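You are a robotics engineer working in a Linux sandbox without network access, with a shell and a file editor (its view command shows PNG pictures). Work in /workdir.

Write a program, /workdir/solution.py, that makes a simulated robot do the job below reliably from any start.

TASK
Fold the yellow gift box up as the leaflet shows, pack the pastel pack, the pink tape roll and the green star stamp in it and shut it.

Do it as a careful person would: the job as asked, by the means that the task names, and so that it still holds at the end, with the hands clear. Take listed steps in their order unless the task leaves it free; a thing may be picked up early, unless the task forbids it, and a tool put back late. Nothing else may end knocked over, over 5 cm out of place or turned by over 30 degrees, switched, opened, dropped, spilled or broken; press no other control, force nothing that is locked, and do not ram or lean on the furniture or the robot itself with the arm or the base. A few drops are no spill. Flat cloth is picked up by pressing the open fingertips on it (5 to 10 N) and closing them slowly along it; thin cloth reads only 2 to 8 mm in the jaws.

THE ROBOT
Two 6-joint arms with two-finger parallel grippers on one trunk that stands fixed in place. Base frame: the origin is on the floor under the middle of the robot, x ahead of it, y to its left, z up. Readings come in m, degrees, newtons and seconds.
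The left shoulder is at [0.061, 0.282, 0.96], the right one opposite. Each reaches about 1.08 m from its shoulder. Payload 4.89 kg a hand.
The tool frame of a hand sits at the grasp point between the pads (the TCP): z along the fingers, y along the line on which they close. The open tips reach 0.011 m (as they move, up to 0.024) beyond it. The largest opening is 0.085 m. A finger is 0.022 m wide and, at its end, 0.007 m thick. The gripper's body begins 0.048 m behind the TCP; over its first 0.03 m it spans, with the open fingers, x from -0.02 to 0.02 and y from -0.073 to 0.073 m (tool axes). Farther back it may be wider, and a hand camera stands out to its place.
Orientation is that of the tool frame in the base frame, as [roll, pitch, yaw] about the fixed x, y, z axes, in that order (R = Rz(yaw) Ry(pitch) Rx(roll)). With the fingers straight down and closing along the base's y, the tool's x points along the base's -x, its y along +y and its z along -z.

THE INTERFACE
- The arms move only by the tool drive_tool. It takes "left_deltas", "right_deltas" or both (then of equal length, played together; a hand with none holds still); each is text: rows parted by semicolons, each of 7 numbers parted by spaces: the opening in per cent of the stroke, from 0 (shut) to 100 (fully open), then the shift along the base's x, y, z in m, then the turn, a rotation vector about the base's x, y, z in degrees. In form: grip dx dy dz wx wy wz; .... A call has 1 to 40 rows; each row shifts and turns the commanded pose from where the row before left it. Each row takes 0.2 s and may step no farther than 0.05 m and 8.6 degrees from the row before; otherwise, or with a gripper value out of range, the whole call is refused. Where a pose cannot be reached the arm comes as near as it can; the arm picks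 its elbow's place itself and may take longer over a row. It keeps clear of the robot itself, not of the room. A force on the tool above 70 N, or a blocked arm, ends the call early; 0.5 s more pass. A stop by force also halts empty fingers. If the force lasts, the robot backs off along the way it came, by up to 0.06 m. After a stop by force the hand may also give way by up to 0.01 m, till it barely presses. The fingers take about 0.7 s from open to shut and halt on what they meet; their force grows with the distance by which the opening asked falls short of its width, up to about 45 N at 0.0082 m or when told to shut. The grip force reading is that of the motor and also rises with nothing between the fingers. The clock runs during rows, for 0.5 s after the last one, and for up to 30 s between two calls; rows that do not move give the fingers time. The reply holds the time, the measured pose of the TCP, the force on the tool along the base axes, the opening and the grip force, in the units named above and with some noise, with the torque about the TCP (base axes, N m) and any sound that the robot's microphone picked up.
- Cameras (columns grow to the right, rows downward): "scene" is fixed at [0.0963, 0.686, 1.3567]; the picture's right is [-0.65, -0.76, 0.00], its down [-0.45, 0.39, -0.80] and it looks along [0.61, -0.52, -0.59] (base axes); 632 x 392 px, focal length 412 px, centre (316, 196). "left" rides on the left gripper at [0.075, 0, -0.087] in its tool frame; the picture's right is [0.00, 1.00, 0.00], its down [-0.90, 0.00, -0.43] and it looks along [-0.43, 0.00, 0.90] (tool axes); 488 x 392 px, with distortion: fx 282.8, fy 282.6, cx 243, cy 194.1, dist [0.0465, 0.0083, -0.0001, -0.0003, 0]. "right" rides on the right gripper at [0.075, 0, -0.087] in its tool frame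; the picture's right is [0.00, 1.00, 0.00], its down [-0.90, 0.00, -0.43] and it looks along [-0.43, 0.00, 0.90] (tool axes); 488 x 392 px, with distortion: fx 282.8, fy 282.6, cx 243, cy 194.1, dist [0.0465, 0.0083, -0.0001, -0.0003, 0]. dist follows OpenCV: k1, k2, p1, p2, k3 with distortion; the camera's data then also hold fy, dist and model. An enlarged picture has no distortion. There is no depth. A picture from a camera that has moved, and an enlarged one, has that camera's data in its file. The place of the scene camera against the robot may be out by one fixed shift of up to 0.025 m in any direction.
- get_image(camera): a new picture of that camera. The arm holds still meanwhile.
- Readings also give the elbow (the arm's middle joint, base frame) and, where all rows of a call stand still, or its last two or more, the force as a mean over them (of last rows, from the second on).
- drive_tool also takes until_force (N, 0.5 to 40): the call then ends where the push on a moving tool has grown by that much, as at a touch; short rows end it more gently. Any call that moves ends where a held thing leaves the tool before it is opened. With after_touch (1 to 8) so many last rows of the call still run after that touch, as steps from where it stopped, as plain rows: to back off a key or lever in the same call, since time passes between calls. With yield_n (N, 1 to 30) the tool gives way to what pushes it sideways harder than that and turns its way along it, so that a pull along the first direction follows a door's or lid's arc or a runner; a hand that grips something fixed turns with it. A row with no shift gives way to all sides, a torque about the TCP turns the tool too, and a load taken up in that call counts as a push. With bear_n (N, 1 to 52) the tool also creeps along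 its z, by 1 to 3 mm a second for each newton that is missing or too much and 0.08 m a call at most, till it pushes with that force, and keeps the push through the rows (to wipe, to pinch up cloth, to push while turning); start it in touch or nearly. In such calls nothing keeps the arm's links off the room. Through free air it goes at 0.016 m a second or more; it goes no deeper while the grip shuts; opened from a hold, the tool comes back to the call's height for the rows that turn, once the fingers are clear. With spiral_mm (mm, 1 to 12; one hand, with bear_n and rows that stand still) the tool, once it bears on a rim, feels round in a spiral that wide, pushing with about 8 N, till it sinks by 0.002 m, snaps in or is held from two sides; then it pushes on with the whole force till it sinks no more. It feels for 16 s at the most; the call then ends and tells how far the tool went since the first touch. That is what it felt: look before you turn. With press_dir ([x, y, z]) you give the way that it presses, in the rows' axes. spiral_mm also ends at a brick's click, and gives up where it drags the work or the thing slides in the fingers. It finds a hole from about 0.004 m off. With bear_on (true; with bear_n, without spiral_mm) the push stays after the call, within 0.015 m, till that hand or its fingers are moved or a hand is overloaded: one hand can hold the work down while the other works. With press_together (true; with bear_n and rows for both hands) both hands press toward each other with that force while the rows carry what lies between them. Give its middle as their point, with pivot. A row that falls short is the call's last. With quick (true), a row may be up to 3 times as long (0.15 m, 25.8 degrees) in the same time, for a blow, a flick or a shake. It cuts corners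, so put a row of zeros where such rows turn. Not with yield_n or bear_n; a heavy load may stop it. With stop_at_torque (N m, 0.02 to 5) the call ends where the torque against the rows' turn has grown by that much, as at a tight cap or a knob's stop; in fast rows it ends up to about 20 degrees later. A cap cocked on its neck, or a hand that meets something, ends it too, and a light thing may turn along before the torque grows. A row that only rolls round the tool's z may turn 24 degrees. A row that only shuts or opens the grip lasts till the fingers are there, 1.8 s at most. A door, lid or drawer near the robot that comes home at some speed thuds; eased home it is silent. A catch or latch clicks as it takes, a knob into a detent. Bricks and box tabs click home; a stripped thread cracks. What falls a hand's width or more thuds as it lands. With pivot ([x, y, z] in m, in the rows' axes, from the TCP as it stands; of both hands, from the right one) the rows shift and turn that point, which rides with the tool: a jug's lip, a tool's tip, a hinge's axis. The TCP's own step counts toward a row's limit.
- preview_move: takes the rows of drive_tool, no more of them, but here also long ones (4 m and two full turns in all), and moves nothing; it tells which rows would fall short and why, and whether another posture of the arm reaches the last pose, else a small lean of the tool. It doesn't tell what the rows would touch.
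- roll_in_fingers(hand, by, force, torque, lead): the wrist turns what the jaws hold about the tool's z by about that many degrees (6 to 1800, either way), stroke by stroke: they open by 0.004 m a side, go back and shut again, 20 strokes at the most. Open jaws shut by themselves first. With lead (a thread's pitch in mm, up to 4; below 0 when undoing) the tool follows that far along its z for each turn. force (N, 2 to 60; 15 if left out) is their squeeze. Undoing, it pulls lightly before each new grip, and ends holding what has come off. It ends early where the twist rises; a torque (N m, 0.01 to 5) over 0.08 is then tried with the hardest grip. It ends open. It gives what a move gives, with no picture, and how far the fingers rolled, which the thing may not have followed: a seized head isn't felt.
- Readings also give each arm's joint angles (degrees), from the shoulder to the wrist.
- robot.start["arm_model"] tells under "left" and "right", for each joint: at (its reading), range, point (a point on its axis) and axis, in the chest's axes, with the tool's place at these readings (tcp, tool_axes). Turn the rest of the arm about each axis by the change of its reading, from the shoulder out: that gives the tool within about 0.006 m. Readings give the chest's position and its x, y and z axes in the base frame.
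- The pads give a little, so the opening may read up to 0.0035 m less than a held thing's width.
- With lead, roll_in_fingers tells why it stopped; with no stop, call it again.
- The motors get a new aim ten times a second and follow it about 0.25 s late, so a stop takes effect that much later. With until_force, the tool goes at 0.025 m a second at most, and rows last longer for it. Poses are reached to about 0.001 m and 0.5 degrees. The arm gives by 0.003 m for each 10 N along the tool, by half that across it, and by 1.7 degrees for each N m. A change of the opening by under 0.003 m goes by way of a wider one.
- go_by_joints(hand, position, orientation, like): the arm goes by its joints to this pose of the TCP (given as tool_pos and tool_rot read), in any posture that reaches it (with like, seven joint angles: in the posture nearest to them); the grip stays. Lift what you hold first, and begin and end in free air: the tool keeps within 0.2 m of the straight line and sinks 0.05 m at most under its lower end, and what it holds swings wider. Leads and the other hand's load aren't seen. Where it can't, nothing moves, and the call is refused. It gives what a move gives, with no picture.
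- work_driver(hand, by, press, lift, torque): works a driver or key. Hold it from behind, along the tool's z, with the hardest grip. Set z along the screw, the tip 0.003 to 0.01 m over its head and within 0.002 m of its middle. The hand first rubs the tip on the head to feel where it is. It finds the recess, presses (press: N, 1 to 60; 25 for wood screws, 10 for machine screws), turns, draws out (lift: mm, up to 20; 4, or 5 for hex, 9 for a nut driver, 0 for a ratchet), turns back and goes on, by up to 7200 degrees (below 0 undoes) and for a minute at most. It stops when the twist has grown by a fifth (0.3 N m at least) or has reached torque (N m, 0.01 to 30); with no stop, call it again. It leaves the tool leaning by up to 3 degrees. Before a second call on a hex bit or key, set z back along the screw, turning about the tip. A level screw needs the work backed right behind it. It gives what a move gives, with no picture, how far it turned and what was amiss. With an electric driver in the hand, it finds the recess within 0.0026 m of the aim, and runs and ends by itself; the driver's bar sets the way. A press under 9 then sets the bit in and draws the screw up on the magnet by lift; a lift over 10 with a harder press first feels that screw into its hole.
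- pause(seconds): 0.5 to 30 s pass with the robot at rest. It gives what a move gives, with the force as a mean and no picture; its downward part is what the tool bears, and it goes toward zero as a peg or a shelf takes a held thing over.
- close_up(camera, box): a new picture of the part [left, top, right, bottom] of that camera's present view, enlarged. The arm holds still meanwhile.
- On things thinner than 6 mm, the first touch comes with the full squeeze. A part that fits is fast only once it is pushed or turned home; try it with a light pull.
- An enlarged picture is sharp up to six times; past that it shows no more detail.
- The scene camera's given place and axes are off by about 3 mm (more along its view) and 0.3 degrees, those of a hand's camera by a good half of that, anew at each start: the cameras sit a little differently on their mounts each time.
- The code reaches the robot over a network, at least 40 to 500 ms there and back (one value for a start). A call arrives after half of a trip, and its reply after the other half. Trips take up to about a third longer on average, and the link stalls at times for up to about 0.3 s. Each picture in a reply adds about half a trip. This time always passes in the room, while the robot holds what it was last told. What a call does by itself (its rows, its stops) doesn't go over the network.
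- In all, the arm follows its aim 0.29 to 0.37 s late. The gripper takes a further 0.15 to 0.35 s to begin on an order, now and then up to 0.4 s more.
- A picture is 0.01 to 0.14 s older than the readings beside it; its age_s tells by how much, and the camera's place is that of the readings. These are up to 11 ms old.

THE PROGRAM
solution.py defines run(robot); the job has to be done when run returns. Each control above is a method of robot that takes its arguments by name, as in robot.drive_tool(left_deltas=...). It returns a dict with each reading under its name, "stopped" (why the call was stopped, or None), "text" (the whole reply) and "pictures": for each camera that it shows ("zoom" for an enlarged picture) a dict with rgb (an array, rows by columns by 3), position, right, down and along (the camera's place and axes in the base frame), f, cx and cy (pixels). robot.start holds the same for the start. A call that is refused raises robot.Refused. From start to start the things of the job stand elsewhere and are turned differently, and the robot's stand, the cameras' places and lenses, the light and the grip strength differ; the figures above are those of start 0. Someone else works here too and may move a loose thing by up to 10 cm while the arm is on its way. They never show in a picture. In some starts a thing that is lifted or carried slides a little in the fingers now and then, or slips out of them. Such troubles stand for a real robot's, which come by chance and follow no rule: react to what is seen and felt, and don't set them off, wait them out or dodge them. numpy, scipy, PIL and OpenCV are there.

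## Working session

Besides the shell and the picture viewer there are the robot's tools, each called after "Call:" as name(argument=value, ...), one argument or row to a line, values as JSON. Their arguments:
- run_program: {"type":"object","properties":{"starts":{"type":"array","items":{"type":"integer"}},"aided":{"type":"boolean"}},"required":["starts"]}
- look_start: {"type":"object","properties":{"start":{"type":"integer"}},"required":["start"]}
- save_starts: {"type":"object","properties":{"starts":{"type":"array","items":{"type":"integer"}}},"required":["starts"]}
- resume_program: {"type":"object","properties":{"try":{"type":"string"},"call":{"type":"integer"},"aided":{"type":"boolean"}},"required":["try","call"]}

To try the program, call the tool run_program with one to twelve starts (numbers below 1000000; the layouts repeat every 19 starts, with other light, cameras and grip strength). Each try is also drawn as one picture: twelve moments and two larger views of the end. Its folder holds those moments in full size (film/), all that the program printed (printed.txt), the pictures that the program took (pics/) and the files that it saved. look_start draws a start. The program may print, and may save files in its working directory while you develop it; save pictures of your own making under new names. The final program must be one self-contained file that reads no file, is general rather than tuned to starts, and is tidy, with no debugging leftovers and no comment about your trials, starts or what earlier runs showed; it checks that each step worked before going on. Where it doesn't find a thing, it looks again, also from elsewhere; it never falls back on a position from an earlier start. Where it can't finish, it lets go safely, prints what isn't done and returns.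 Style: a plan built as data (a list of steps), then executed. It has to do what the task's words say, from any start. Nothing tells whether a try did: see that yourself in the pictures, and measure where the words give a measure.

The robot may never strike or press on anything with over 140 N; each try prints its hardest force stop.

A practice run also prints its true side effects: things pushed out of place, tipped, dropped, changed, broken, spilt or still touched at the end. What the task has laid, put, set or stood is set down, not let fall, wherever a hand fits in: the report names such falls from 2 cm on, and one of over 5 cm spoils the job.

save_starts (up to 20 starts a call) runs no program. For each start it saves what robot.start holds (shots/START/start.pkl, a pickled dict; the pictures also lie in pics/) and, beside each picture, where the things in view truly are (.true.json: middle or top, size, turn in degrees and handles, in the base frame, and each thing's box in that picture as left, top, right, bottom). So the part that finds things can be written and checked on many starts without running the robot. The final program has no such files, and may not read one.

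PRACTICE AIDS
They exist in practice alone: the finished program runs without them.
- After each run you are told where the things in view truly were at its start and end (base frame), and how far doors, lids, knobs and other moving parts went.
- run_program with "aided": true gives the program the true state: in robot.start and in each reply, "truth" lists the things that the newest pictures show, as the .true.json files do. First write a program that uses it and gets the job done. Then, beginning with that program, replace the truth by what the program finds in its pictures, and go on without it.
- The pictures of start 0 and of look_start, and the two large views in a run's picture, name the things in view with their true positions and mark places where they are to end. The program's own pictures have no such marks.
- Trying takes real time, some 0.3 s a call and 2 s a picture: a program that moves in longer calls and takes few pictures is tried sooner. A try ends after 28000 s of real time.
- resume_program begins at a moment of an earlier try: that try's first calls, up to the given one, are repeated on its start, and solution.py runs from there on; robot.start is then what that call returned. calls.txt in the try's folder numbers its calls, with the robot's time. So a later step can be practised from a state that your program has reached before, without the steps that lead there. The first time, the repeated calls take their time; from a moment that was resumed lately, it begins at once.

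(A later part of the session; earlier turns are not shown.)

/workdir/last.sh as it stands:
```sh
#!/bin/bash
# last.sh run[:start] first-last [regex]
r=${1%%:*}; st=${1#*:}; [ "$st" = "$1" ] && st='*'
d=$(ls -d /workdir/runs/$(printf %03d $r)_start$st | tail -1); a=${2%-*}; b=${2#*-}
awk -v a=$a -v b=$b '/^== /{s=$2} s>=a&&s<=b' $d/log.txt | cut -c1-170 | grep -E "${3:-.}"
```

Call:
run_program(
  starts=[53,54,56,57,59,62,64,70],
  aided=true,
)

```text
start 53: the program ran to its end; ended at 608 s after 243 calls; force stops 0; side effects: none; picture: runs/049_start53/film.png
truly, at the start (base frame, m): yellow gift box middle [0.816, 0.216, 0.741], turned 2.0 degrees; pastel pack middle [0.841, -0.188, 0.754], turned -38.0 degrees; yellow gift box inside top [0.816, 0.218, 0.743], turned 2.0 degrees; pink tape roll middle [0.793, -0.267, 0.754], turned -44.0 degrees; green star stamp middle [0.722, -0.286, 0.755], turned -56.0 degrees; yellow gift box left back ear middle [0.684, 0.333, 0.741], turned to 0.0 degrees (shut 90.0, open 0.0); yellow gift box left side middle [0.689, 0.212, 0.741], turned to 0.0 degrees (shut 90.0, open 0.0); yellow gift box left lid wing middle [0.69, 0.455, 0.741], turned to 0.0 degrees (shut 90.0, open 0.0); yellow gift box left front ear middle [0.693, 0.089, 0.741], turned to -0.0 degrees (shut 90.0, open 0.0); yellow gift box back wall middle [0.811, 0.338, 0.741], turned to -0.0 degrees (shut 90.0, open 0.0); yellow gift box lid middle [0.807, 0.455, 0.741], turned to 0.0 degrees (shut 90.0, open 0.0); yellow gift box front wall middle [0.82, 0.094, 0.741], turned to -0.0 degrees (shut 90.0, open 0.0); wooden board middle [0.796, -0.235, 0.745], turned -44.0 degrees; yellow gift box wall top middle [0.821, 0.065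, 0.741], turned to -0.0 degrees (shut 90.0, open 0.0)
truly, at the end (base frame, m): yellow gift box wall top middle [0.734, 0.09, 0.793], turned to 86.1 degrees (shut 90.0, open 0.0); yellow gift box lid flap middle [0.732, 0.099, 0.772], turned to 87.5 degrees (shut 90.0, open 0.0); yellow gift box front wall middle [0.735, 0.087, 0.767], turned to 89.5 degrees (shut 90.0, open 0.0); yellow gift box inner wall middle [0.733, 0.094, 0.768], turned to 93.0 degrees (shut 90.0, open 0.0); yellow gift box lid middle [0.713, 0.189, 0.793], turned to 92.1 degrees (shut 90.0, open 0.0); yellow gift box left lid wing middle [0.62, 0.165, 0.773], turned to 95.6 degrees (shut 90.0, open 0.0); yellow gift box left side middle [0.615, 0.16, 0.767], turned to 89.9 degrees (shut 90.0, open 0.0); yellow gift box right side middle [0.813, 0.203, 0.767], turned to 89.9 degrees (shut 90.0, open 0.0); yellow gift box back wall middle [0.693, 0.277, 0.767], turned to 87.5 degrees (shut 90.0, open 0.0); wooden board middle [0.797, -0.235, 0.745], turned -44.0 degrees; leaflet middle [1.067, 0.217, 0.873], turned -91.0 degrees
truly, parts that move: yellow gift box left back ear turns from 90 (shut) to 0 (open) degrees: 0 at the start, -56.5 to 155 on the way, 89.5 at the end; yellow gift box left side turns from 90 (shut) to 0 (open) degrees: 0 at the start, 0 to 154.2 on the way, 89.9 at the end; yellow gift box left lid wing turns from 90 (shut) to 0 (open) degrees: 0 at the start, 0 to 163.4 on the way, 95.6 at the end; yellow gift box left front ear turns from 90 (shut) to 0 (open) degrees: -0 at the start, -56.6 to 152.4 on the way, 89.6 at the end; yellow gift box back wall turns from 90 (shut) to 0 (open) degrees: -0 at the start, -0 to 90.5 on the way, 87.5 at the end; yellow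 gift box lid turns from 90 (shut) to 0 (open) degrees: 0 at the start, -1.4 to 92.1 on the way, 92.1 at the end; yellow gift box front wall turns from 90 (shut) to 0 (open) degrees: -0 at the start, -0.1 to 90.5 on the way, 89.5 at the end; yellow gift box wall top turns from 90 (shut) to 0 (open) degrees: -0 at the start, -0 to 93.1 on the way, 86.1 at the end
SUMMARY t608 rt1049 []

start 54: the program ran to its end; ended at 629 s after 247 calls; force stops 0; side effects: none; picture: runs/049_start54/film.png
truly, at the start (base frame, m): yellow gift box middle [0.834, 0.148, 0.741], turned 10.0 degrees; pastel pack middle [0.875, -0.132, 0.754], turned -77.0 degrees; yellow gift box inside top [0.833, 0.149, 0.743], turned 10.0 degrees; pink tape roll middle [0.789, -0.163, 0.754], turned -83.0 degrees; green star stamp middle [0.721, -0.133, 0.755], turned -95.0 degrees; yellow gift box left back ear middle [0.688, 0.246, 0.741], turned to 0.0 degrees (shut 90.0, open 0.0); yellow gift box left lid wing middle [0.676, 0.367, 0.741], turned to 0.0 degrees (shut 90.0, open 0.0); yellow gift box left side middle [0.708, 0.126, 0.741], turned to 0.0 degrees (shut 90.0, open 0.0); yellow gift box back wall middle [0.813, 0.268, 0.741], turned to -0.0 degrees (shut 90.0, open 0.0); yellow gift box lid middle [0.792, 0.383, 0.741], turned to 0.0 degrees (shut 90.0, open 0.0); yellow gift box lid flap middle [0.773, 0.494, 0.741], turned to 0.0 degrees (shut 90.0, open 0.0); yellow face cloth middle [0.791, -0.47, 0.755]; yellow gift box left front ear middle [0.729, 0.005, 0.741], turned to -0.0 degrees (shut 90.0, open 0.0); wooden board middle [0.811, -0.14, 0.745], turned -83.0 degrees; yellow gift box right lid wing middle [0.907, 0.407, 0.741], turned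 to 0.0 degrees (shut 90.0, open 0.0); yellow gift box right back ear middle [0.938, 0.289, 0.741], turned to 0.0 degrees (shut 90.0, open 0.0)
truly, at the end (base frame, m): yellow gift box middle [0.712, 0.183, 0.741], turned 13.0 degrees; yellow gift box wall top middle [0.733, 0.092, 0.793], turned to 87.7 degrees (shut 90.0, open 0.0); yellow gift box front wall middle [0.734, 0.089, 0.767], turned to 89.4 degrees (shut 90.0, open 0.0); yellow gift box inner wall middle [0.732, 0.096, 0.768], turned to 91.5 degrees (shut 90.0, open 0.0); yellow gift box lid middle [0.71, 0.188, 0.789], turned to 92.1 degrees (shut 90.0, open 0.0); yellow gift box left lid wing middle [0.619, 0.163, 0.769], turned to 97.2 degrees (shut 90.0, open 0.0); yellow gift box right lid wing middle [0.805, 0.208, 0.769], turned to 90.7 degrees (shut 90.0, open 0.0); yellow gift box left side middle [0.613, 0.16, 0.767], turned to 89.9 degrees (shut 90.0, open 0.0); yellow gift box right side middle [0.811, 0.206, 0.767], turned to 89.4 degrees (shut 90.0, open 0.0); yellow gift box back wall middle [0.689, 0.277, 0.767], turned to 90.0 degrees (shut 90.0, open 0.0); wooden board middle [0.811, -0.14, 0.745], turned -83.0 degrees; leaflet middle [1.112, 0.201, 0.873], turned -88.0 degrees
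truly, parts that move: yellow gift box left back ear turns from 90 (shut) to 0 (open) degrees: 0 at the start, -52.8 to 160 on the way, 92.5 at the end; yellow gift box left lid wing turns from 90 (shut) to 0 (open) degrees: 0 at the start, 0 to 164.9 on the way, 97.2 at the end; yellow gift box left side turns from 90 (shut) to 0 (open) degrees: 0 at the start, 0 to 153.1 on the way, 89.9 at the end; yellow gift box back wall turns from 90 (shut) to 0 (open) degrees: -0 at the start, -0.3 to 90.6 on the way, 90 at the end; yellow gift box lid turns from 90 (shut) to 0 (open) degrees: 0 at the start, -1.4 to 92.1 on the way, 92.1 at the end; yellow gift box lid flap turns from 90 (shut) to 0 (open) degrees: 0 at the start, -5.5 to 134.7 on the way, 88.1 at the end; yellow gift box left front ear turns from 90 (shut) to 0 (open) degrees: -0 at the start, -52.9 to 151.5 on the way, 89.6 at the end; yellow gift box right lid wing turns from 90 (shut) to 0 (open) degrees: 0 at the start, 0 to 160.2 on the way, 90.7 at the end
SUMMARY t629 rt1062 []

start 56: the program ran to its end; ended at 670 s after 243 calls; force stops 0; side effects: none; picture: runs/049_start56/film.png
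truly, at the start (base frame, m): yellow gift box middle [0.74, 0.196, 0.741], turned -17.0 degrees; pastel pack middle [0.794, -0.132, 0.754], turned -86.0 degrees; yellow gift box inside top [0.741, 0.198, 0.743], turned -17.0 degrees; pink tape roll middle [0.704, -0.15, 0.754], turned -92.0 degrees; green star stamp middle [0.642, -0.11, 0.755], turned -104.0 degrees; yellow gift box left back ear middle [0.655, 0.35, 0.741], turned to 0.0 degrees (shut 90.0, open 0.0); yellow gift box left side middle [0.619, 0.234, 0.741], turned to 0.0 degrees (shut 90.0, open 0.0); yellow gift box left lid wing middle [0.7, 0.463, 0.741], turned to 0.0 degrees (shut 90.0, open 0.0); yellow gift box back wall middle [0.777, 0.313, 0.741], turned to -0.0 degrees (shut 90.0, open 0.0); yellow gift box left front ear middle [0.583, 0.117, 0.741], turned to -0.0 degrees (shut 90.0, open 0.0); wooden board middle [0.729, -0.13, 0.745], turned -92.0 degrees; yellow gift box lid middle [0.811, 0.425, 0.741], turned to 0.0 degrees (shut 90.0, open 0.0); yellow gift box front wall middle [0.704, 0.079, 0.741], turned to -0.0 degrees (shut 90.0, open 0.0); yellow gift box wall top middle [0.696, 0.052, 0.741], turned to -0.0 degrees (shut 90.0, open 0.0); yellow gift box inner wall middle [0.687, 0.025, 0.741], turned to 0.0 degrees (shut 90.0, open 0.0)
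truly, at the end (base frame, m): yellow gift box middle [0.694, 0.182, 0.741], turned 12.0 degrees; yellow gift box wall top middle [0.714, 0.09, 0.793], turned to 83.8 degrees (shut 90.0, open 0.0); yellow gift box lid flap middle [0.712, 0.099, 0.772], turned to 87.5 degrees (shut 90.0, open 0.0); yellow gift box front wall middle [0.715, 0.087, 0.767], turned to 89.5 degrees (shut 90.0, open 0.0); yellow gift box inner wall middle [0.713, 0.094, 0.768], turned to 95.3 degrees (shut 90.0, open 0.0); yellow gift box lid middle [0.693, 0.189, 0.793], turned to 92.2 degrees (shut 90.0, open 0.0); yellow gift box left lid wing middle [0.601, 0.165, 0.773], turned to 95.9 degrees (shut 90.0, open 0.0); yellow gift box left side middle [0.595, 0.16, 0.767], turned to 89.9 degrees (shut 90.0, open 0.0); yellow gift box right lid wing middle [0.787, 0.206, 0.773], turned to 93.8 degrees (shut 90.0, open 0.0); yellow gift box right side middle [0.794, 0.203, 0.767], turned to 89.9 degrees (shut 90.0, open 0.0); yellow gift box back wall middle [0.674, 0.277, 0.767], turned to 87.6 degrees (shut 90.0, open 0.0); wooden board middle [0.73, -0.13, 0.745], turned -92.0 degrees; leaflet middle [1.053, 0.233, 0.873], turned -95.0 degrees
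truly, parts that move: yellow gift box left back ear turns from 90 (shut) to 0 (open) degrees: 0 at the start, -58.8 to 156.3 on the way, 90 at the end; yellow gift box left side turns from 90 (shut) to 0 (open) degrees: 0 at the start, 0 to 154.8 on the way, 89.9 at the end; yellow gift box left lid wing turns from 90 (shut) to 0 (open) degrees: 0 at the start, -0.3 to 163.5 on the way, 95.9 at the end; yellow gift box back wall turns from 90 (shut) to 0 (open) degrees: -0 at the start, -0.2 to 90.6 on the way, 87.6 at the end; yellow gift box left front ear turns from 90 (shut) to 0 (open) degrees: -0 at the start, -58.8 to 153.6 on the way, 89.6 at the end; yellow gift box lid turns from 90 (shut) to 0 (open) degrees: 0 at the start, -1.4 to 92.2 on the way, 92.2 at the end; yellow gift box front wall turns from 90 (shut) to 0 (open) degrees: -0 at the start, -0.1 to 90.5 on the way, 89.5 at the end; yellow gift box wall top turns from 90 (shut) to 0 (open) degrees: -0 at the start, -0 to 97.6 on the way, 83.8 at the end
SUMMARY t669 rt1157 []

start 57: the program ran to its end; ended at 647 s after 252 calls; force stops 0; side effects: none; picture: runs/049_start57/film.png
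truly, at the start (base frame, m): yellow gift box middle [0.778, 0.266, 0.741], turned 19.0 degrees; pastel pack middle [0.848, -0.118, 0.754], turned 93.0 degrees; yellow gift box inside top [0.778, 0.268, 0.743], turned 19.0 degrees; pink tape roll middle [0.939, -0.103, 0.754], turned 87.0 degrees; green star stamp middle [1.0, -0.145, 0.755], turned 75.0 degrees; yellow gift box left lid wing middle [0.589, 0.458, 0.741], turned to 0.0 degrees (shut 90.0, open 0.0); yellow gift box left back ear middle [0.619, 0.34, 0.741], turned to 0.0 degrees (shut 90.0, open 0.0); yellow gift box back wall middle [0.739, 0.382, 0.741], turned to -0.0 degrees (shut 90.0, open 0.0); yellow gift box lid middle [0.701, 0.493, 0.741], turned to -0.0 degrees (shut 90.0, open 0.0); yellow gift box left side middle [0.658, 0.225, 0.741], turned to 0.0 degrees (shut 90.0, open 0.0); yellow gift box lid flap middle [0.664, 0.599, 0.741], turned to 0.0 degrees (shut 90.0, open 0.0); yellow gift box right lid wing middle [0.811, 0.534, 0.741], turned to 0.0 degrees (shut 90.0, open 0.0); yellow gift box right back ear middle [0.859, 0.423, 0.741], turned to 0.0 degrees (shut 90.0, open 0.0); wooden board middle [0.913, -0.122, 0.745], turned 87.0 degrees; yellow gift box right side middle [0.899, 0.307, 0.741], turned to 0.0 degrees (shut 90.0, open 0.0); yellow face cloth middle [0.791, -0.47, 0.755]
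truly, at the end (base frame, m): yellow gift box wall top middle [0.735, 0.108, 0.793], turned to 87.3 degrees (shut 90.0, open 0.0); yellow gift box lid flap middle [0.733, 0.116, 0.772], turned to 87.6 degrees (shut 90.0, open 0.0); yellow gift box front wall middle [0.735, 0.104, 0.767], turned to 89.4 degrees (shut 90.0, open 0.0); yellow gift box inner wall middle [0.734, 0.111, 0.768], turned to 91.9 degrees (shut 90.0, open 0.0); yellow gift box lid middle [0.712, 0.206, 0.793], turned to 92.1 degrees (shut 90.0, open 0.0); yellow gift box left lid wing middle [0.621, 0.181, 0.773], turned to 97.5 degrees (shut 90.0, open 0.0); yellow gift box right lid wing middle [0.805, 0.224, 0.773], turned to 96.0 degrees (shut 90.0, open 0.0); yellow gift box left side middle [0.615, 0.176, 0.767], turned to 90.2 degrees (shut 90.0, open 0.0); yellow gift box right side middle [0.813, 0.222, 0.767], turned to 89.7 degrees (shut 90.0, open 0.0); yellow gift box back wall middle [0.692, 0.294, 0.767], turned to 87.6 degrees (shut 90.0, open 0.0); wooden board middle [0.913, -0.122, 0.745], turned 87.0 degrees; leaflet middle [1.08, 0.271, 0.873], turned -76.0 degrees
truly, parts that move: yellow gift box left lid wing turns from 90 (shut) to 0 (open) degrees: 0 at the start, -0.2 to 165.5 on the way, 97.5 at the end; yellow gift box left back ear turns from 90 (shut) to 0 (open) degrees: 0 at the start, -57 to 158.1 on the way, 91.3 at the end; yellow gift box back wall turns from 90 (shut) to 0 (open) degrees: -0 at the start, -0.3 to 90.6 on the way, 87.6 at the end; yellow gift box lid turns from 90 (shut) to 0 (open) degrees: -0 at the start, -1.4 to 92.1 on the way, 92.1 at the end; yellow gift box left side turns from 90 (shut) to 0 (open) degrees: 0 at the start, 0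 to 154.3 on the way, 90.2 at the end; yellow gift box lid flap turns from 90 (shut) to 0 (open) degrees: 0 at the start, -4.9 to 135.2 on the way, 87.6 at the end; yellow gift box right lid wing turns from 90 (shut) to 0 (open) degrees: 0 at the start, 0 to 163.2 on the way, 96 at the end; yellow gift box right back ear turns from 90 (shut) to 0 (open) degrees: 0 at the start, -45.5 to 160.1 on the way, 91.2 at the end
SUMMARY t646 rt1103 []

start 59: the program ran to its end; ended at 600 s after 247 calls; force stops 0; side effects: none; picture: runs/049_start59/film.png
truly, at the start (base frame, m): yellow gift box middle [0.78, 0.273, 0.741], turned -10.0 degrees; pastel pack middle [0.703, -0.067, 0.754], turned 90.0 degrees; yellow gift box inside top [0.78, 0.275, 0.743], turned -10.0 degrees; pink tape roll middle [0.795, -0.057, 0.754], turned 84.0 degrees; green star stamp middle [0.853, -0.102, 0.755], turned 72.0 degrees; yellow gift box left side middle [0.654, 0.295, 0.741], turned to 0.0 degrees (shut 90.0, open 0.0); yellow gift box left back ear middle [0.675, 0.415, 0.741], turned to 0.0 degrees (shut 90.0, open 0.0); yellow gift box left front ear middle [0.634, 0.174, 0.741], turned to -0.0 degrees (shut 90.0, open 0.0); yellow gift box back wall middle [0.8, 0.394, 0.741], turned to -0.0 degrees (shut 90.0, open 0.0); yellow gift box left lid wing middle [0.705, 0.532, 0.741], turned to 0.0 degrees (shut 90.0, open 0.0); yellow gift box front wall middle [0.759, 0.153, 0.741], turned to -0.0 degrees (shut 90.0, open 0.0); yellow gift box lid middle [0.82, 0.509, 0.741], turned to 0.0 degrees (shut 90.0, open 0.0); yellow gift box wall top middle [0.754, 0.124, 0.741], turned to -0.0 degrees (shut 90.0, open 0.0); yellow gift box inner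 wall middle [0.749, 0.096, 0.741], turned to 0.0 degrees (shut 90.0, open 0.0); yellow gift box right side middle [0.905, 0.252, 0.741], turned to 0.0 degrees (shut 90.0, open 0.0); yellow gift box right back ear middle [0.925, 0.372, 0.741], turned to 0.0 degrees (shut 90.0, open 0.0)
truly, at the end (base frame, m): yellow gift box middle [0.715, 0.212, 0.741], turned 13.0 degrees; yellow gift box wall top middle [0.735, 0.121, 0.793], turned to 88.9 degrees (shut 90.0, open 0.0); yellow gift box front wall middle [0.736, 0.117, 0.767], turned to 89.4 degrees (shut 90.0, open 0.0); yellow gift box lid middle [0.714, 0.217, 0.789], turned to 92.6 degrees (shut 90.0, open 0.0); yellow gift box left lid wing middle [0.62, 0.194, 0.769], turned to 90.1 degrees (shut 90.0, open 0.0); yellow gift box right lid wing middle [0.807, 0.235, 0.769], turned to 95.0 degrees (shut 90.0, open 0.0); yellow gift box left side middle [0.616, 0.19, 0.767], turned to 89.9 degrees (shut 90.0, open 0.0); yellow gift box right side middle [0.814, 0.234, 0.767], turned to 89.5 degrees (shut 90.0, open 0.0); wooden board middle [0.768, -0.075, 0.745], turned 84.0 degrees; yellow gift box back wall middle [0.694, 0.306, 0.767], turned to 89.4 degrees (shut 90.0, open 0.0); leaflet middle [1.083, 0.314, 0.873], turned -83.0 degrees
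truly, parts that move: yellow gift box left side turns from 90 (shut) to 0 (open) degrees: 0 at the start, 0 to 153.8 on the way, 89.9 at the end; yellow gift box left back ear turns from 90 (shut) to 0 (open) degrees: 0 at the start, -55.3 to 158.1 on the way, 91.1 at the end; yellow gift box left front ear turns from 90 (shut) to 0 (open) degrees: -0 at the start, -55.3 to 155.4 on the way, 89.6 at the end; yellow gift box back wall turns from 90 (shut) to 0 (open) degrees: -0 at the start, -0.5 to 90.6 on the way, 89.4 at the end; yellow gift box left lid wing turns from 90 (shut) to 0 (open) degrees: 0 at the start, 0 to 159.8 on the way, 90.1 at the end; yellow gift box front wall turns from 90 (shut) to 0 (open) degrees: -0 at the start, -0 to 90.6 on the way, 89.4 at the end; yellow gift box lid turns from 90 (shut) to 0 (open) degrees: 0 at the start, -1.4 to 92.6 on the way, 92.6 at the end; yellow gift box wall top turns from 90 (shut) to 0 (open) degrees: -0 at the start, -0 to 97.4 on the way, 88.9 at the end
SUMMARY t600 rt1043 []

start 62: the program ran to its end; ended at 711 s after 253 calls; force stops 1, the hardest at 70 N; side effects: none; picture: runs/049_start62/film.png
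truly, at the start (base frame, m): yellow gift box middle [0.68, 0.185, 0.741], turned 0.0 degrees; pastel pack middle [0.695, -0.135, 0.754], turned 87.0 degrees; yellow gift box inside top [0.68, 0.187, 0.743], turned 0.0 degrees; pink tape roll middle [0.787, -0.13, 0.754], turned 81.0 degrees; green star stamp middle [0.843, -0.177, 0.755], turned 69.0 degrees; yellow gift box left back ear middle [0.553, 0.307, 0.741], turned to 0.0 degrees (shut 90.0, open 0.0); yellow gift box left side middle [0.553, 0.186, 0.741], turned to 0.0 degrees (shut 90.0, open 0.0); wooden board middle [0.759, -0.145, 0.745], turned 81.0 degrees; yellow gift box back wall middle [0.68, 0.308, 0.741], turned to -0.0 degrees (shut 90.0, open 0.0); yellow gift box left lid wing middle [0.563, 0.428, 0.741], turned to 0.0 degrees (shut 90.0, open 0.0); yellow gift box left front ear middle [0.553, 0.063, 0.741], turned to -0.0 degrees (shut 90.0, open 0.0); yellow face cloth middle [0.691, -0.47, 0.755]; yellow gift box lid middle [0.68, 0.425, 0.741], turned to 0.0 degrees (shut 90.0, open 0.0); yellow gift box front wall middle [0.68, 0.063, 0.741], turned to -0.0 degrees (shut 90.0, open 0.0); yellow gift box right back ear middle [0.807, 0.307, 0.741], turned to 0.0 degrees (shut 90.0, open 0.0); yellow gift box wall top middle [0.68, 0.034, 0.741], turned to -0.0 degrees (shut 90.0, open 0.0)
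truly, at the end (base frame, m): yellow gift box middle [0.638, 0.183, 0.741], turned 13.0 degrees; yellow gift box wall top middle [0.659, 0.092, 0.793], turned to 87.4 degrees (shut 90.0, open 0.0); yellow gift box lid flap middle [0.657, 0.1, 0.772], turned to 87.7 degrees (shut 90.0, open 0.0); yellow gift box front wall middle [0.66, 0.089, 0.767], turned to 89.4 degrees (shut 90.0, open 0.0); yellow gift box inner wall middle [0.658, 0.096, 0.768], turned to 91.8 degrees (shut 90.0, open 0.0); yellow gift box lid middle [0.636, 0.19, 0.793], turned to 92.0 degrees (shut 90.0, open 0.0); yellow gift box right lid wing middle [0.731, 0.208, 0.773], turned to 93.4 degrees (shut 90.0, open 0.0); yellow gift box left lid wing middle [0.544, 0.165, 0.773], turned to 93.0 degrees (shut 90.0, open 0.0); yellow gift box right side middle [0.737, 0.206, 0.767], turned to 90.3 degrees (shut 90.0, open 0.0); yellow gift box left side middle [0.54, 0.161, 0.767], turned to 91.1 degrees (shut 90.0, open 0.0); yellow gift box back wall middle [0.616, 0.279, 0.767], turned to 87.7 degrees (shut 90.0, open 0.0); wooden board middle [0.759, -0.145, 0.745], turned 81.0 degrees; leaflet middle [0.996, 0.254, 0.873], turned -94.0 degrees
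truly, parts that move: yellow gift box left back ear turns from 90 (shut) to 0 (open) degrees: 0 at the start, -59.2 to 159.8 on the way, 92.3 at the end; yellow gift box left side turns from 90 (shut) to 0 (open) degrees: 0 at the start, 0 to 154.9 on the way, 91.1 at the end; yellow gift box back wall turns from 90 (shut) to 0 (open) degrees: -0 at the start, -0.1 to 90.6 on the way, 87.7 at the end; yellow gift box left lid wing turns from 90 (shut) to 0 (open) degrees: 0 at the start, 0 to 158.4 on the way, 93 at the end; yellow gift box left front ear turns from 90 (shut) to 0 (open) degrees: -0 at the start, -59.3 to 153.1 on the way, 89.6 at the end; yellow gift box lid turns from 90 (shut) to 0 (open) degrees: 0 at the start, -1.4 to 92 on the way, 92 at the end; yellow gift box front wall turns from 90 (shut) to 0 (open) degrees: -0 at the start, -0.1 to 90.5 on the way, 89.4 at the end; yellow gift box right back ear turns from 90 (shut) to 0 (open) degrees: 0 at the start, -56.5 to 160.6 on the way, 91.9 at the end
SUMMARY t710 rt1149 ["'raise near side': stopped in row 26 (left hand): force on tool passed i"]

start 64: the program ran to its end; ended at 627 s after 247 calls; force stops 0; side effects: none; picture: runs/049_start64/film.png
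truly, at the start (base frame, m): yellow gift box middle [0.807, 0.219, 0.741], turned 17.0 degrees; pastel pack middle [0.723, -0.112, 0.754], turned 8.0 degrees; yellow gift box inside top [0.806, 0.221, 0.743], turned 17.0 degrees; pink tape roll middle [0.746, -0.201, 0.754], turned 2.0 degrees; green star stamp middle [0.71, -0.265, 0.755], turned -10.0 degrees; wooden board middle [0.725, -0.177, 0.745], turned 2.0 degrees; yellow gift box left back ear middle [0.649, 0.298, 0.741], turned to 0.0 degrees (shut 90.0, open 0.0); yellow gift box left lid wing middle [0.623, 0.416, 0.741], turned to 0.0 degrees (shut 90.0, open 0.0); yellow gift box left side middle [0.685, 0.182, 0.741], turned to 0.0 degrees (shut 90.0, open 0.0); yellow gift box back wall middle [0.77, 0.336, 0.741], turned to -0.0 degrees (shut 90.0, open 0.0); yellow gift box lid middle [0.736, 0.448, 0.741], turned to 0.0 degrees (shut 90.0, open 0.0); yellow gift box left front ear middle [0.722, 0.065, 0.741], turned to -0.0 degrees (shut 90.0, open 0.0); yellow gift box lid flap middle [0.703, 0.555, 0.741], turned to 0.0 degrees (shut 90.0, open 0.0); yellow gift box right back ear middle [0.892, 0.373, 0.741], turned to 0.0 degrees (shut 90.0, open 0.0); yellow gift box front wall middle [0.843, 0.102, 0.741], turned to -0.0 degrees (shut 90.0, open 0.0); yellow face cloth middle [0.791, -0.47, 0.755]
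truly, at the end (base frame, m): yellow gift box middle [0.715, 0.182, 0.741], turned 13.0 degrees; yellow gift box wall top middle [0.735, 0.091, 0.793], turned to 87.7 degrees (shut 90.0, open 0.0); yellow gift box lid flap middle [0.734, 0.099, 0.773], turned to 87.8 degrees (shut 90.0, open 0.0); yellow gift box front wall middle [0.736, 0.087, 0.767], turned to 89.4 degrees (shut 90.0, open 0.0); yellow gift box inner wall middle [0.735, 0.094, 0.768], turned to 91.5 degrees (shut 90.0, open 0.0); yellow gift box lid middle [0.714, 0.189, 0.793], turned to 91.8 degrees (shut 90.0, open 0.0); yellow gift box left lid wing middle [0.622, 0.165, 0.774], turned to 97.6 degrees (shut 90.0, open 0.0); yellow gift box right lid wing middle [0.807, 0.206, 0.774], turned to 96.1 degrees (shut 90.0, open 0.0); yellow gift box left side middle [0.616, 0.16, 0.767], turned to 89.9 degrees (shut 90.0, open 0.0); yellow gift box right side middle [0.814, 0.204, 0.767], turned to 89.5 degrees (shut 90.0, open 0.0); yellow gift box back wall middle [0.694, 0.277, 0.767], turned to 87.6 degrees (shut 90.0, open 0.0); wooden board middle [0.725, -0.177, 0.745], turned 2.0 degrees; leaflet middle [1.114, 0.176, 0.873], turned -84.0 degrees
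truly, parts that move: yellow gift box left back ear turns from 90 (shut) to 0 (open) degrees: 0 at the start, -56.5 to 157.6 on the way, 90.2 at the end; yellow gift box left lid wing turns from 90 (shut) to 0 (open) degrees: 0 at the start, -0.3 to 165.1 on the way, 97.6 at the end; yellow gift box left side turns from 90 (shut) to 0 (open) degrees: 0 at the start, 0 to 154.1 on the way, 89.9 at the end; yellow gift box back wall turns from 90 (shut) to 0 (open) degrees: -0 at the start, -0.1 to 90.6 on the way, 87.6 at the end; yellow gift box lid turns from 90 (shut) to 0 (open) degrees: 0 at the start, -1.4 to 91.8 on the way, 91.8 at the end; yellow gift box left front ear turns from 90 (shut) to 0 (open) degrees: -0 at the start, -56.5 to 157.3 on the way, 89.6 at the end; yellow gift box lid flap turns from 90 (shut) to 0 (open) degrees: 0 at the start, -3.7 to 134.5 on the way, 87.8 at the end; yellow gift box right back ear turns from 90 (shut) to 0 (open) degrees: 0 at the start, -38.3 to 158.9 on the way, 90.2 at the end
SUMMARY t627 rt1088 []

start 70: the program ran to its end; ended at 688 s after 273 calls; force stops 0; side effects: none; picture: runs/049_start70/film.png
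truly, at the start (base frame, m): yellow gift box middle [0.695, 0.188, 0.741], turned 1.0 degrees; pastel pack middle [0.778, -0.142, 0.754], turned 94.0 degrees; yellow gift box inside top [0.695, 0.19, 0.743], turned 1.0 degrees; pink tape roll middle [0.869, -0.124, 0.754], turned 88.0 degrees; green star stamp middle [0.931, -0.164, 0.755], turned 76.0 degrees; yellow gift box back wall middle [0.693, 0.31, 0.741], turned to -0.0 degrees (shut 90.0, open 0.0); yellow gift box right back ear middle [0.82, 0.311, 0.741], turned to 0.0 degrees (shut 90.0, open 0.0); yellow gift box left back ear middle [0.566, 0.308, 0.741], turned to 0.0 degrees (shut 90.0, open 0.0); yellow gift box lid middle [0.692, 0.427, 0.741], turned to 0.0 degrees (shut 90.0, open 0.0); yellow gift box right side middle [0.822, 0.189, 0.741], turned to 0.0 degrees (shut 90.0, open 0.0); yellow gift box left side middle [0.568, 0.186, 0.741], turned to -0.0 degrees (shut 90.0, open 0.0); yellow gift box right lid wing middle [0.809, 0.432, 0.741], turned to 0.0 degrees (shut 90.0, open 0.0); yellow gift box left lid wing middle [0.575, 0.429, 0.741], turned to 0.0 degrees (shut 90.0, open 0.0); wooden board middle [0.843, -0.144, 0.745], turned 88.0 degrees; yellow gift box inner wall middle [0.697, 0.008, 0.741], turned to 0.0 degrees (shut 90.0, open 0.0); yellow gift box front wall middle [0.696, 0.066, 0.741], turned to -0.0 degrees (shut 90.0, open 0.0)
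truly, at the end (base frame, m): yellow gift box middle [0.649, 0.179, 0.741], turned 13.0 degrees; yellow gift box wall top middle [0.67, 0.088, 0.793], turned to 87.1 degrees (shut 90.0, open 0.0); yellow gift box front wall middle [0.671, 0.085, 0.767], turned to 89.4 degrees (shut 90.0, open 0.0); yellow gift box inner wall middle [0.669, 0.092, 0.768], turned to 92.1 degrees (shut 90.0, open 0.0); yellow gift box lid middle [0.648, 0.185, 0.789], turned to 92.6 degrees (shut 90.0, open 0.0); yellow gift box right lid wing middle [0.74, 0.203, 0.769], turned to 99.9 degrees (shut 90.0, open 0.0); yellow gift box left lid wing middle [0.556, 0.162, 0.769], turned to 96.2 degrees (shut 90.0, open 0.0); yellow gift box right side middle [0.749, 0.202, 0.767], turned to 89.5 degrees (shut 90.0, open 0.0); yellow gift box left side middle [0.55, 0.157, 0.767], turned to 89.5 degrees (shut 90.0, open 0.0); yellow gift box back wall middle [0.628, 0.274, 0.767], turned to 89.4 degrees (shut 90.0, open 0.0); wooden board middle [0.843, -0.144, 0.745], turned 88.0 degrees; leaflet middle [1.048, 0.246, 0.873], turned -92.0 degrees
truly, parts that move: yellow gift box back wall turns from 90 (shut) to 0 (open) degrees: -0 at the start, -0.2 to 90.6 on the way, 89.4 at the end; yellow gift box right back ear turns from 90 (shut) to 0 (open) degrees: 0 at the start, -34.3 to 160.2 on the way, 91.3 at the end; yellow gift box left back ear turns from 90 (shut) to 0 (open) degrees: 0 at the start, -46.7 to 156.3 on the way, 89.6 at the end; yellow gift box lid turns from 90 (shut) to 0 (open) degrees: 0 at the start, -1.2 to 92.6 on the way, 92.6 at the end; yellow gift box right side turns from 90 (shut) to 0 (open) degrees: 0 at the start, 0 to 148.4 on the way, 89.5 at the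 end; yellow gift box left side turns from 90 (shut) to 0 (open) degrees: -0 at the start, -0.1 to 151.4 on the way, 89.5 at the end; yellow gift box right lid wing turns from 90 (shut) to 0 (open) degrees: 0 at the start, 0 to 169.7 on the way, 99.9 at the end; yellow gift box left lid wing turns from 90 (shut) to 0 (open) degrees: 0 at the start, -0.4 to 162.8 on the way, 96.2 at the end
SUMMARY t687 rt1179 ["'draw box near': views of box do not agree"]
```

```bash
cd /workdir; mkdir -p bak/049; cp src/* bak/049/; ./last.sh 49:62 1-2 | cut -c1-200; ./last.sh 49:70 3-3 | cut -c1-160; for s in 53 54 56 57 59 62 64 70; do ./last.sh 49:$s 19-19 ' [lr]\[' | sed -E 's/^ ?#[0-9]+ t[0-9]+ //; s/ w[0-9.]+//' | tail -5 | tr '\n' ' '; echo; done; ./last.sh 49:53 13-14 ' T ' | cut -c1-110
```

```text
== 1 measure the blank #2 t3
> look l moved1.3 130/0.96 #5 err[0.5 -0.3 -4.5] +0.0 |
#6 t16 r[16.7 -40.1 7.8] F[4 2 37] w0.1
> cal [-0 0.9 -4.1] [-0.16, -0.06, 0.03] 0.99 #11 err[-0 -0.2 -0.1] -0.0 |
== 2 raise the near side #11 t26
#12 t28 r[17.2 -40.2 3.5] F[6 3 37] w0.1
#13 t34 l[-163.8 24.9 0.1] F[0 -1 1] w0.0 stopped in row 26 (left hand): the force on the tool passed its limit at 70 N (the readings are from after the stop); the comman
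Trouble in 'raise the near side': stopped in row 26 (left hand): the force on the tool passed its limit at 70 N (the readings are from after the stop); the commanded pose
#17 t42 r[18 -40.2 5.1] F[0 0 3] w0.1
> look l moved0.3 84/0.68 115/0.91 115/0.92 #21 err[0.1 0 -0.1] -0.0 ns~46 | ns=0
== 2 raise the near side #21 t50
> look l moved0.1 114/0.90 #23 err[0.1 0 -0.1] -0.0 |
#24 t58 r[17.9 -39.5 3.4] F[7 5 31] w0.1
#25 t59 r[17.8 -39.6 3.4] F[4 3 39] w0.1
#26 t66 l[-163 24.1 0.1] F[-21 1 14] w0.0
#27 t68 l[-153 24.6 29.9] F[-19 1 8] w0.0
#29 t76 l[-77 67.6 23.8] F[-17 3 18] w0.0
> look l moved2.8 135/0.97 #33 err[-0.1 -1.1 -0.1] +0.1 ns~91 | nbe=-31 nfe=-31 ns=91
== 3 draw the box near #20 t56
> look l moved3.3 134/0.98 #22 err[0.6 0.2 0.1] +0.1 |
#24 t65 l[-103 30.2 21.9] F[1 -0 -0] w2.9
#25 t67 l[-145.1 73.5 22.7] F[1 0 -1] w2.9
> look l moved2.0 130/0.97 #29 err[0.8 0.4 0.1] +0.1 |
Trouble in 'draw the box near': the views of the box do not agree
== 3 draw the box near #39 t90
> look l moved0.6 132/0.98 #42 err[1 0 0.1] +0.2 |
#44 t98 l[-102 30.1 21.6] F[-0 -0 0] w2.9
#45 t100 l[-101.2 29.3 22.9] F[-0 -1 0] w2.9
> look l moved0.5 131/0.96 #49 err[0.9 0 0.1] +0.1 |
> cal [1.1 2.3 -2.4] [-0.12, -0.03, -0.12] 0.72 #53 err[0.9 0 0.1] +0.1 |
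l[0.8 32.8 88.6] F[1 2 1] l[0.2 17.6 86.3] F[1 2 1] r[0.3 -96.3 53] F[-3 -3 21] l[0.1 11.5 68.8] F[-0 2 2] l[0.7 9.9 53.2] F[-3 -0 16] 
l[-0.5 32.5 89] F[-0 2 2] l[-1 17.3 86.2] F[-1 2 1] r[1.7 -96.9 52.7] F[-3 -3 20] l[-1 11.5 68.2] F[2 2 2] l[-0.5 10.3 53.2] F[-2 -0 14] 
l[-1.6 31.8 88.9] F[-1 1 1] l[-1 16.5 86.3] F[1 1 1] r[2 -96.5 53.3] F[-2 -4 21] l[-1.3 11 68.8] F[1 1 2] l[-0.7 9.3 53.4] F[-4 -0 15] 
l[-1.9 31.9 89.6] F[0 2 1] l[-1.2 16.5 87.1] F[-0 1 1] r[0.9 -95.5 53.2] F[-2 -2 20] l[-1.6 10.5 68.8] F[-1 2 4] l[-0.3 9.1 53.3] F[-2 -0 13] 
l[-0 32.3 89.4] F[-0 2 2] l[0.1 17.4 86.3] F[-1 2 1] r[0.9 -96.6 52.7] F[-2 -3 18] l[0.4 11.8 68.3] F[1 3 3] l[0.3 10 53.3] F[-3 0 15] 
l[0.9 32 90.3] F[0 3 2] l[1.2 17.7 86.9] F[0 1 2] r[2.1 -96.3 52.9] F[1 -3 19] l[1.4 11 67.2] F[-2 1 4] l[0.6 9.6 53.3] F[0 -1 15] 
l[-1.4 31.7 90.9] F[0 2 1] l[-1 16.3 87.9] F[-0 1 1] r[0.5 -96.9 52.9] F[-3 -3 21] l[-1.8 10.2 69.4] F[1 0 3] l[-0.4 9.2 53.3] F[-1 -0 10] 
l[0.3 32 88.3] F[-1 1 1] l[0.8 16.8 86.5] F[-0 1 1] r[3.1 -97.9 52.7] F[-1 -3 20] l[1.5 11.2 67.8] F[0 1 2] l[1.5 10.3 53.2] F[-2 -1 17] 
```

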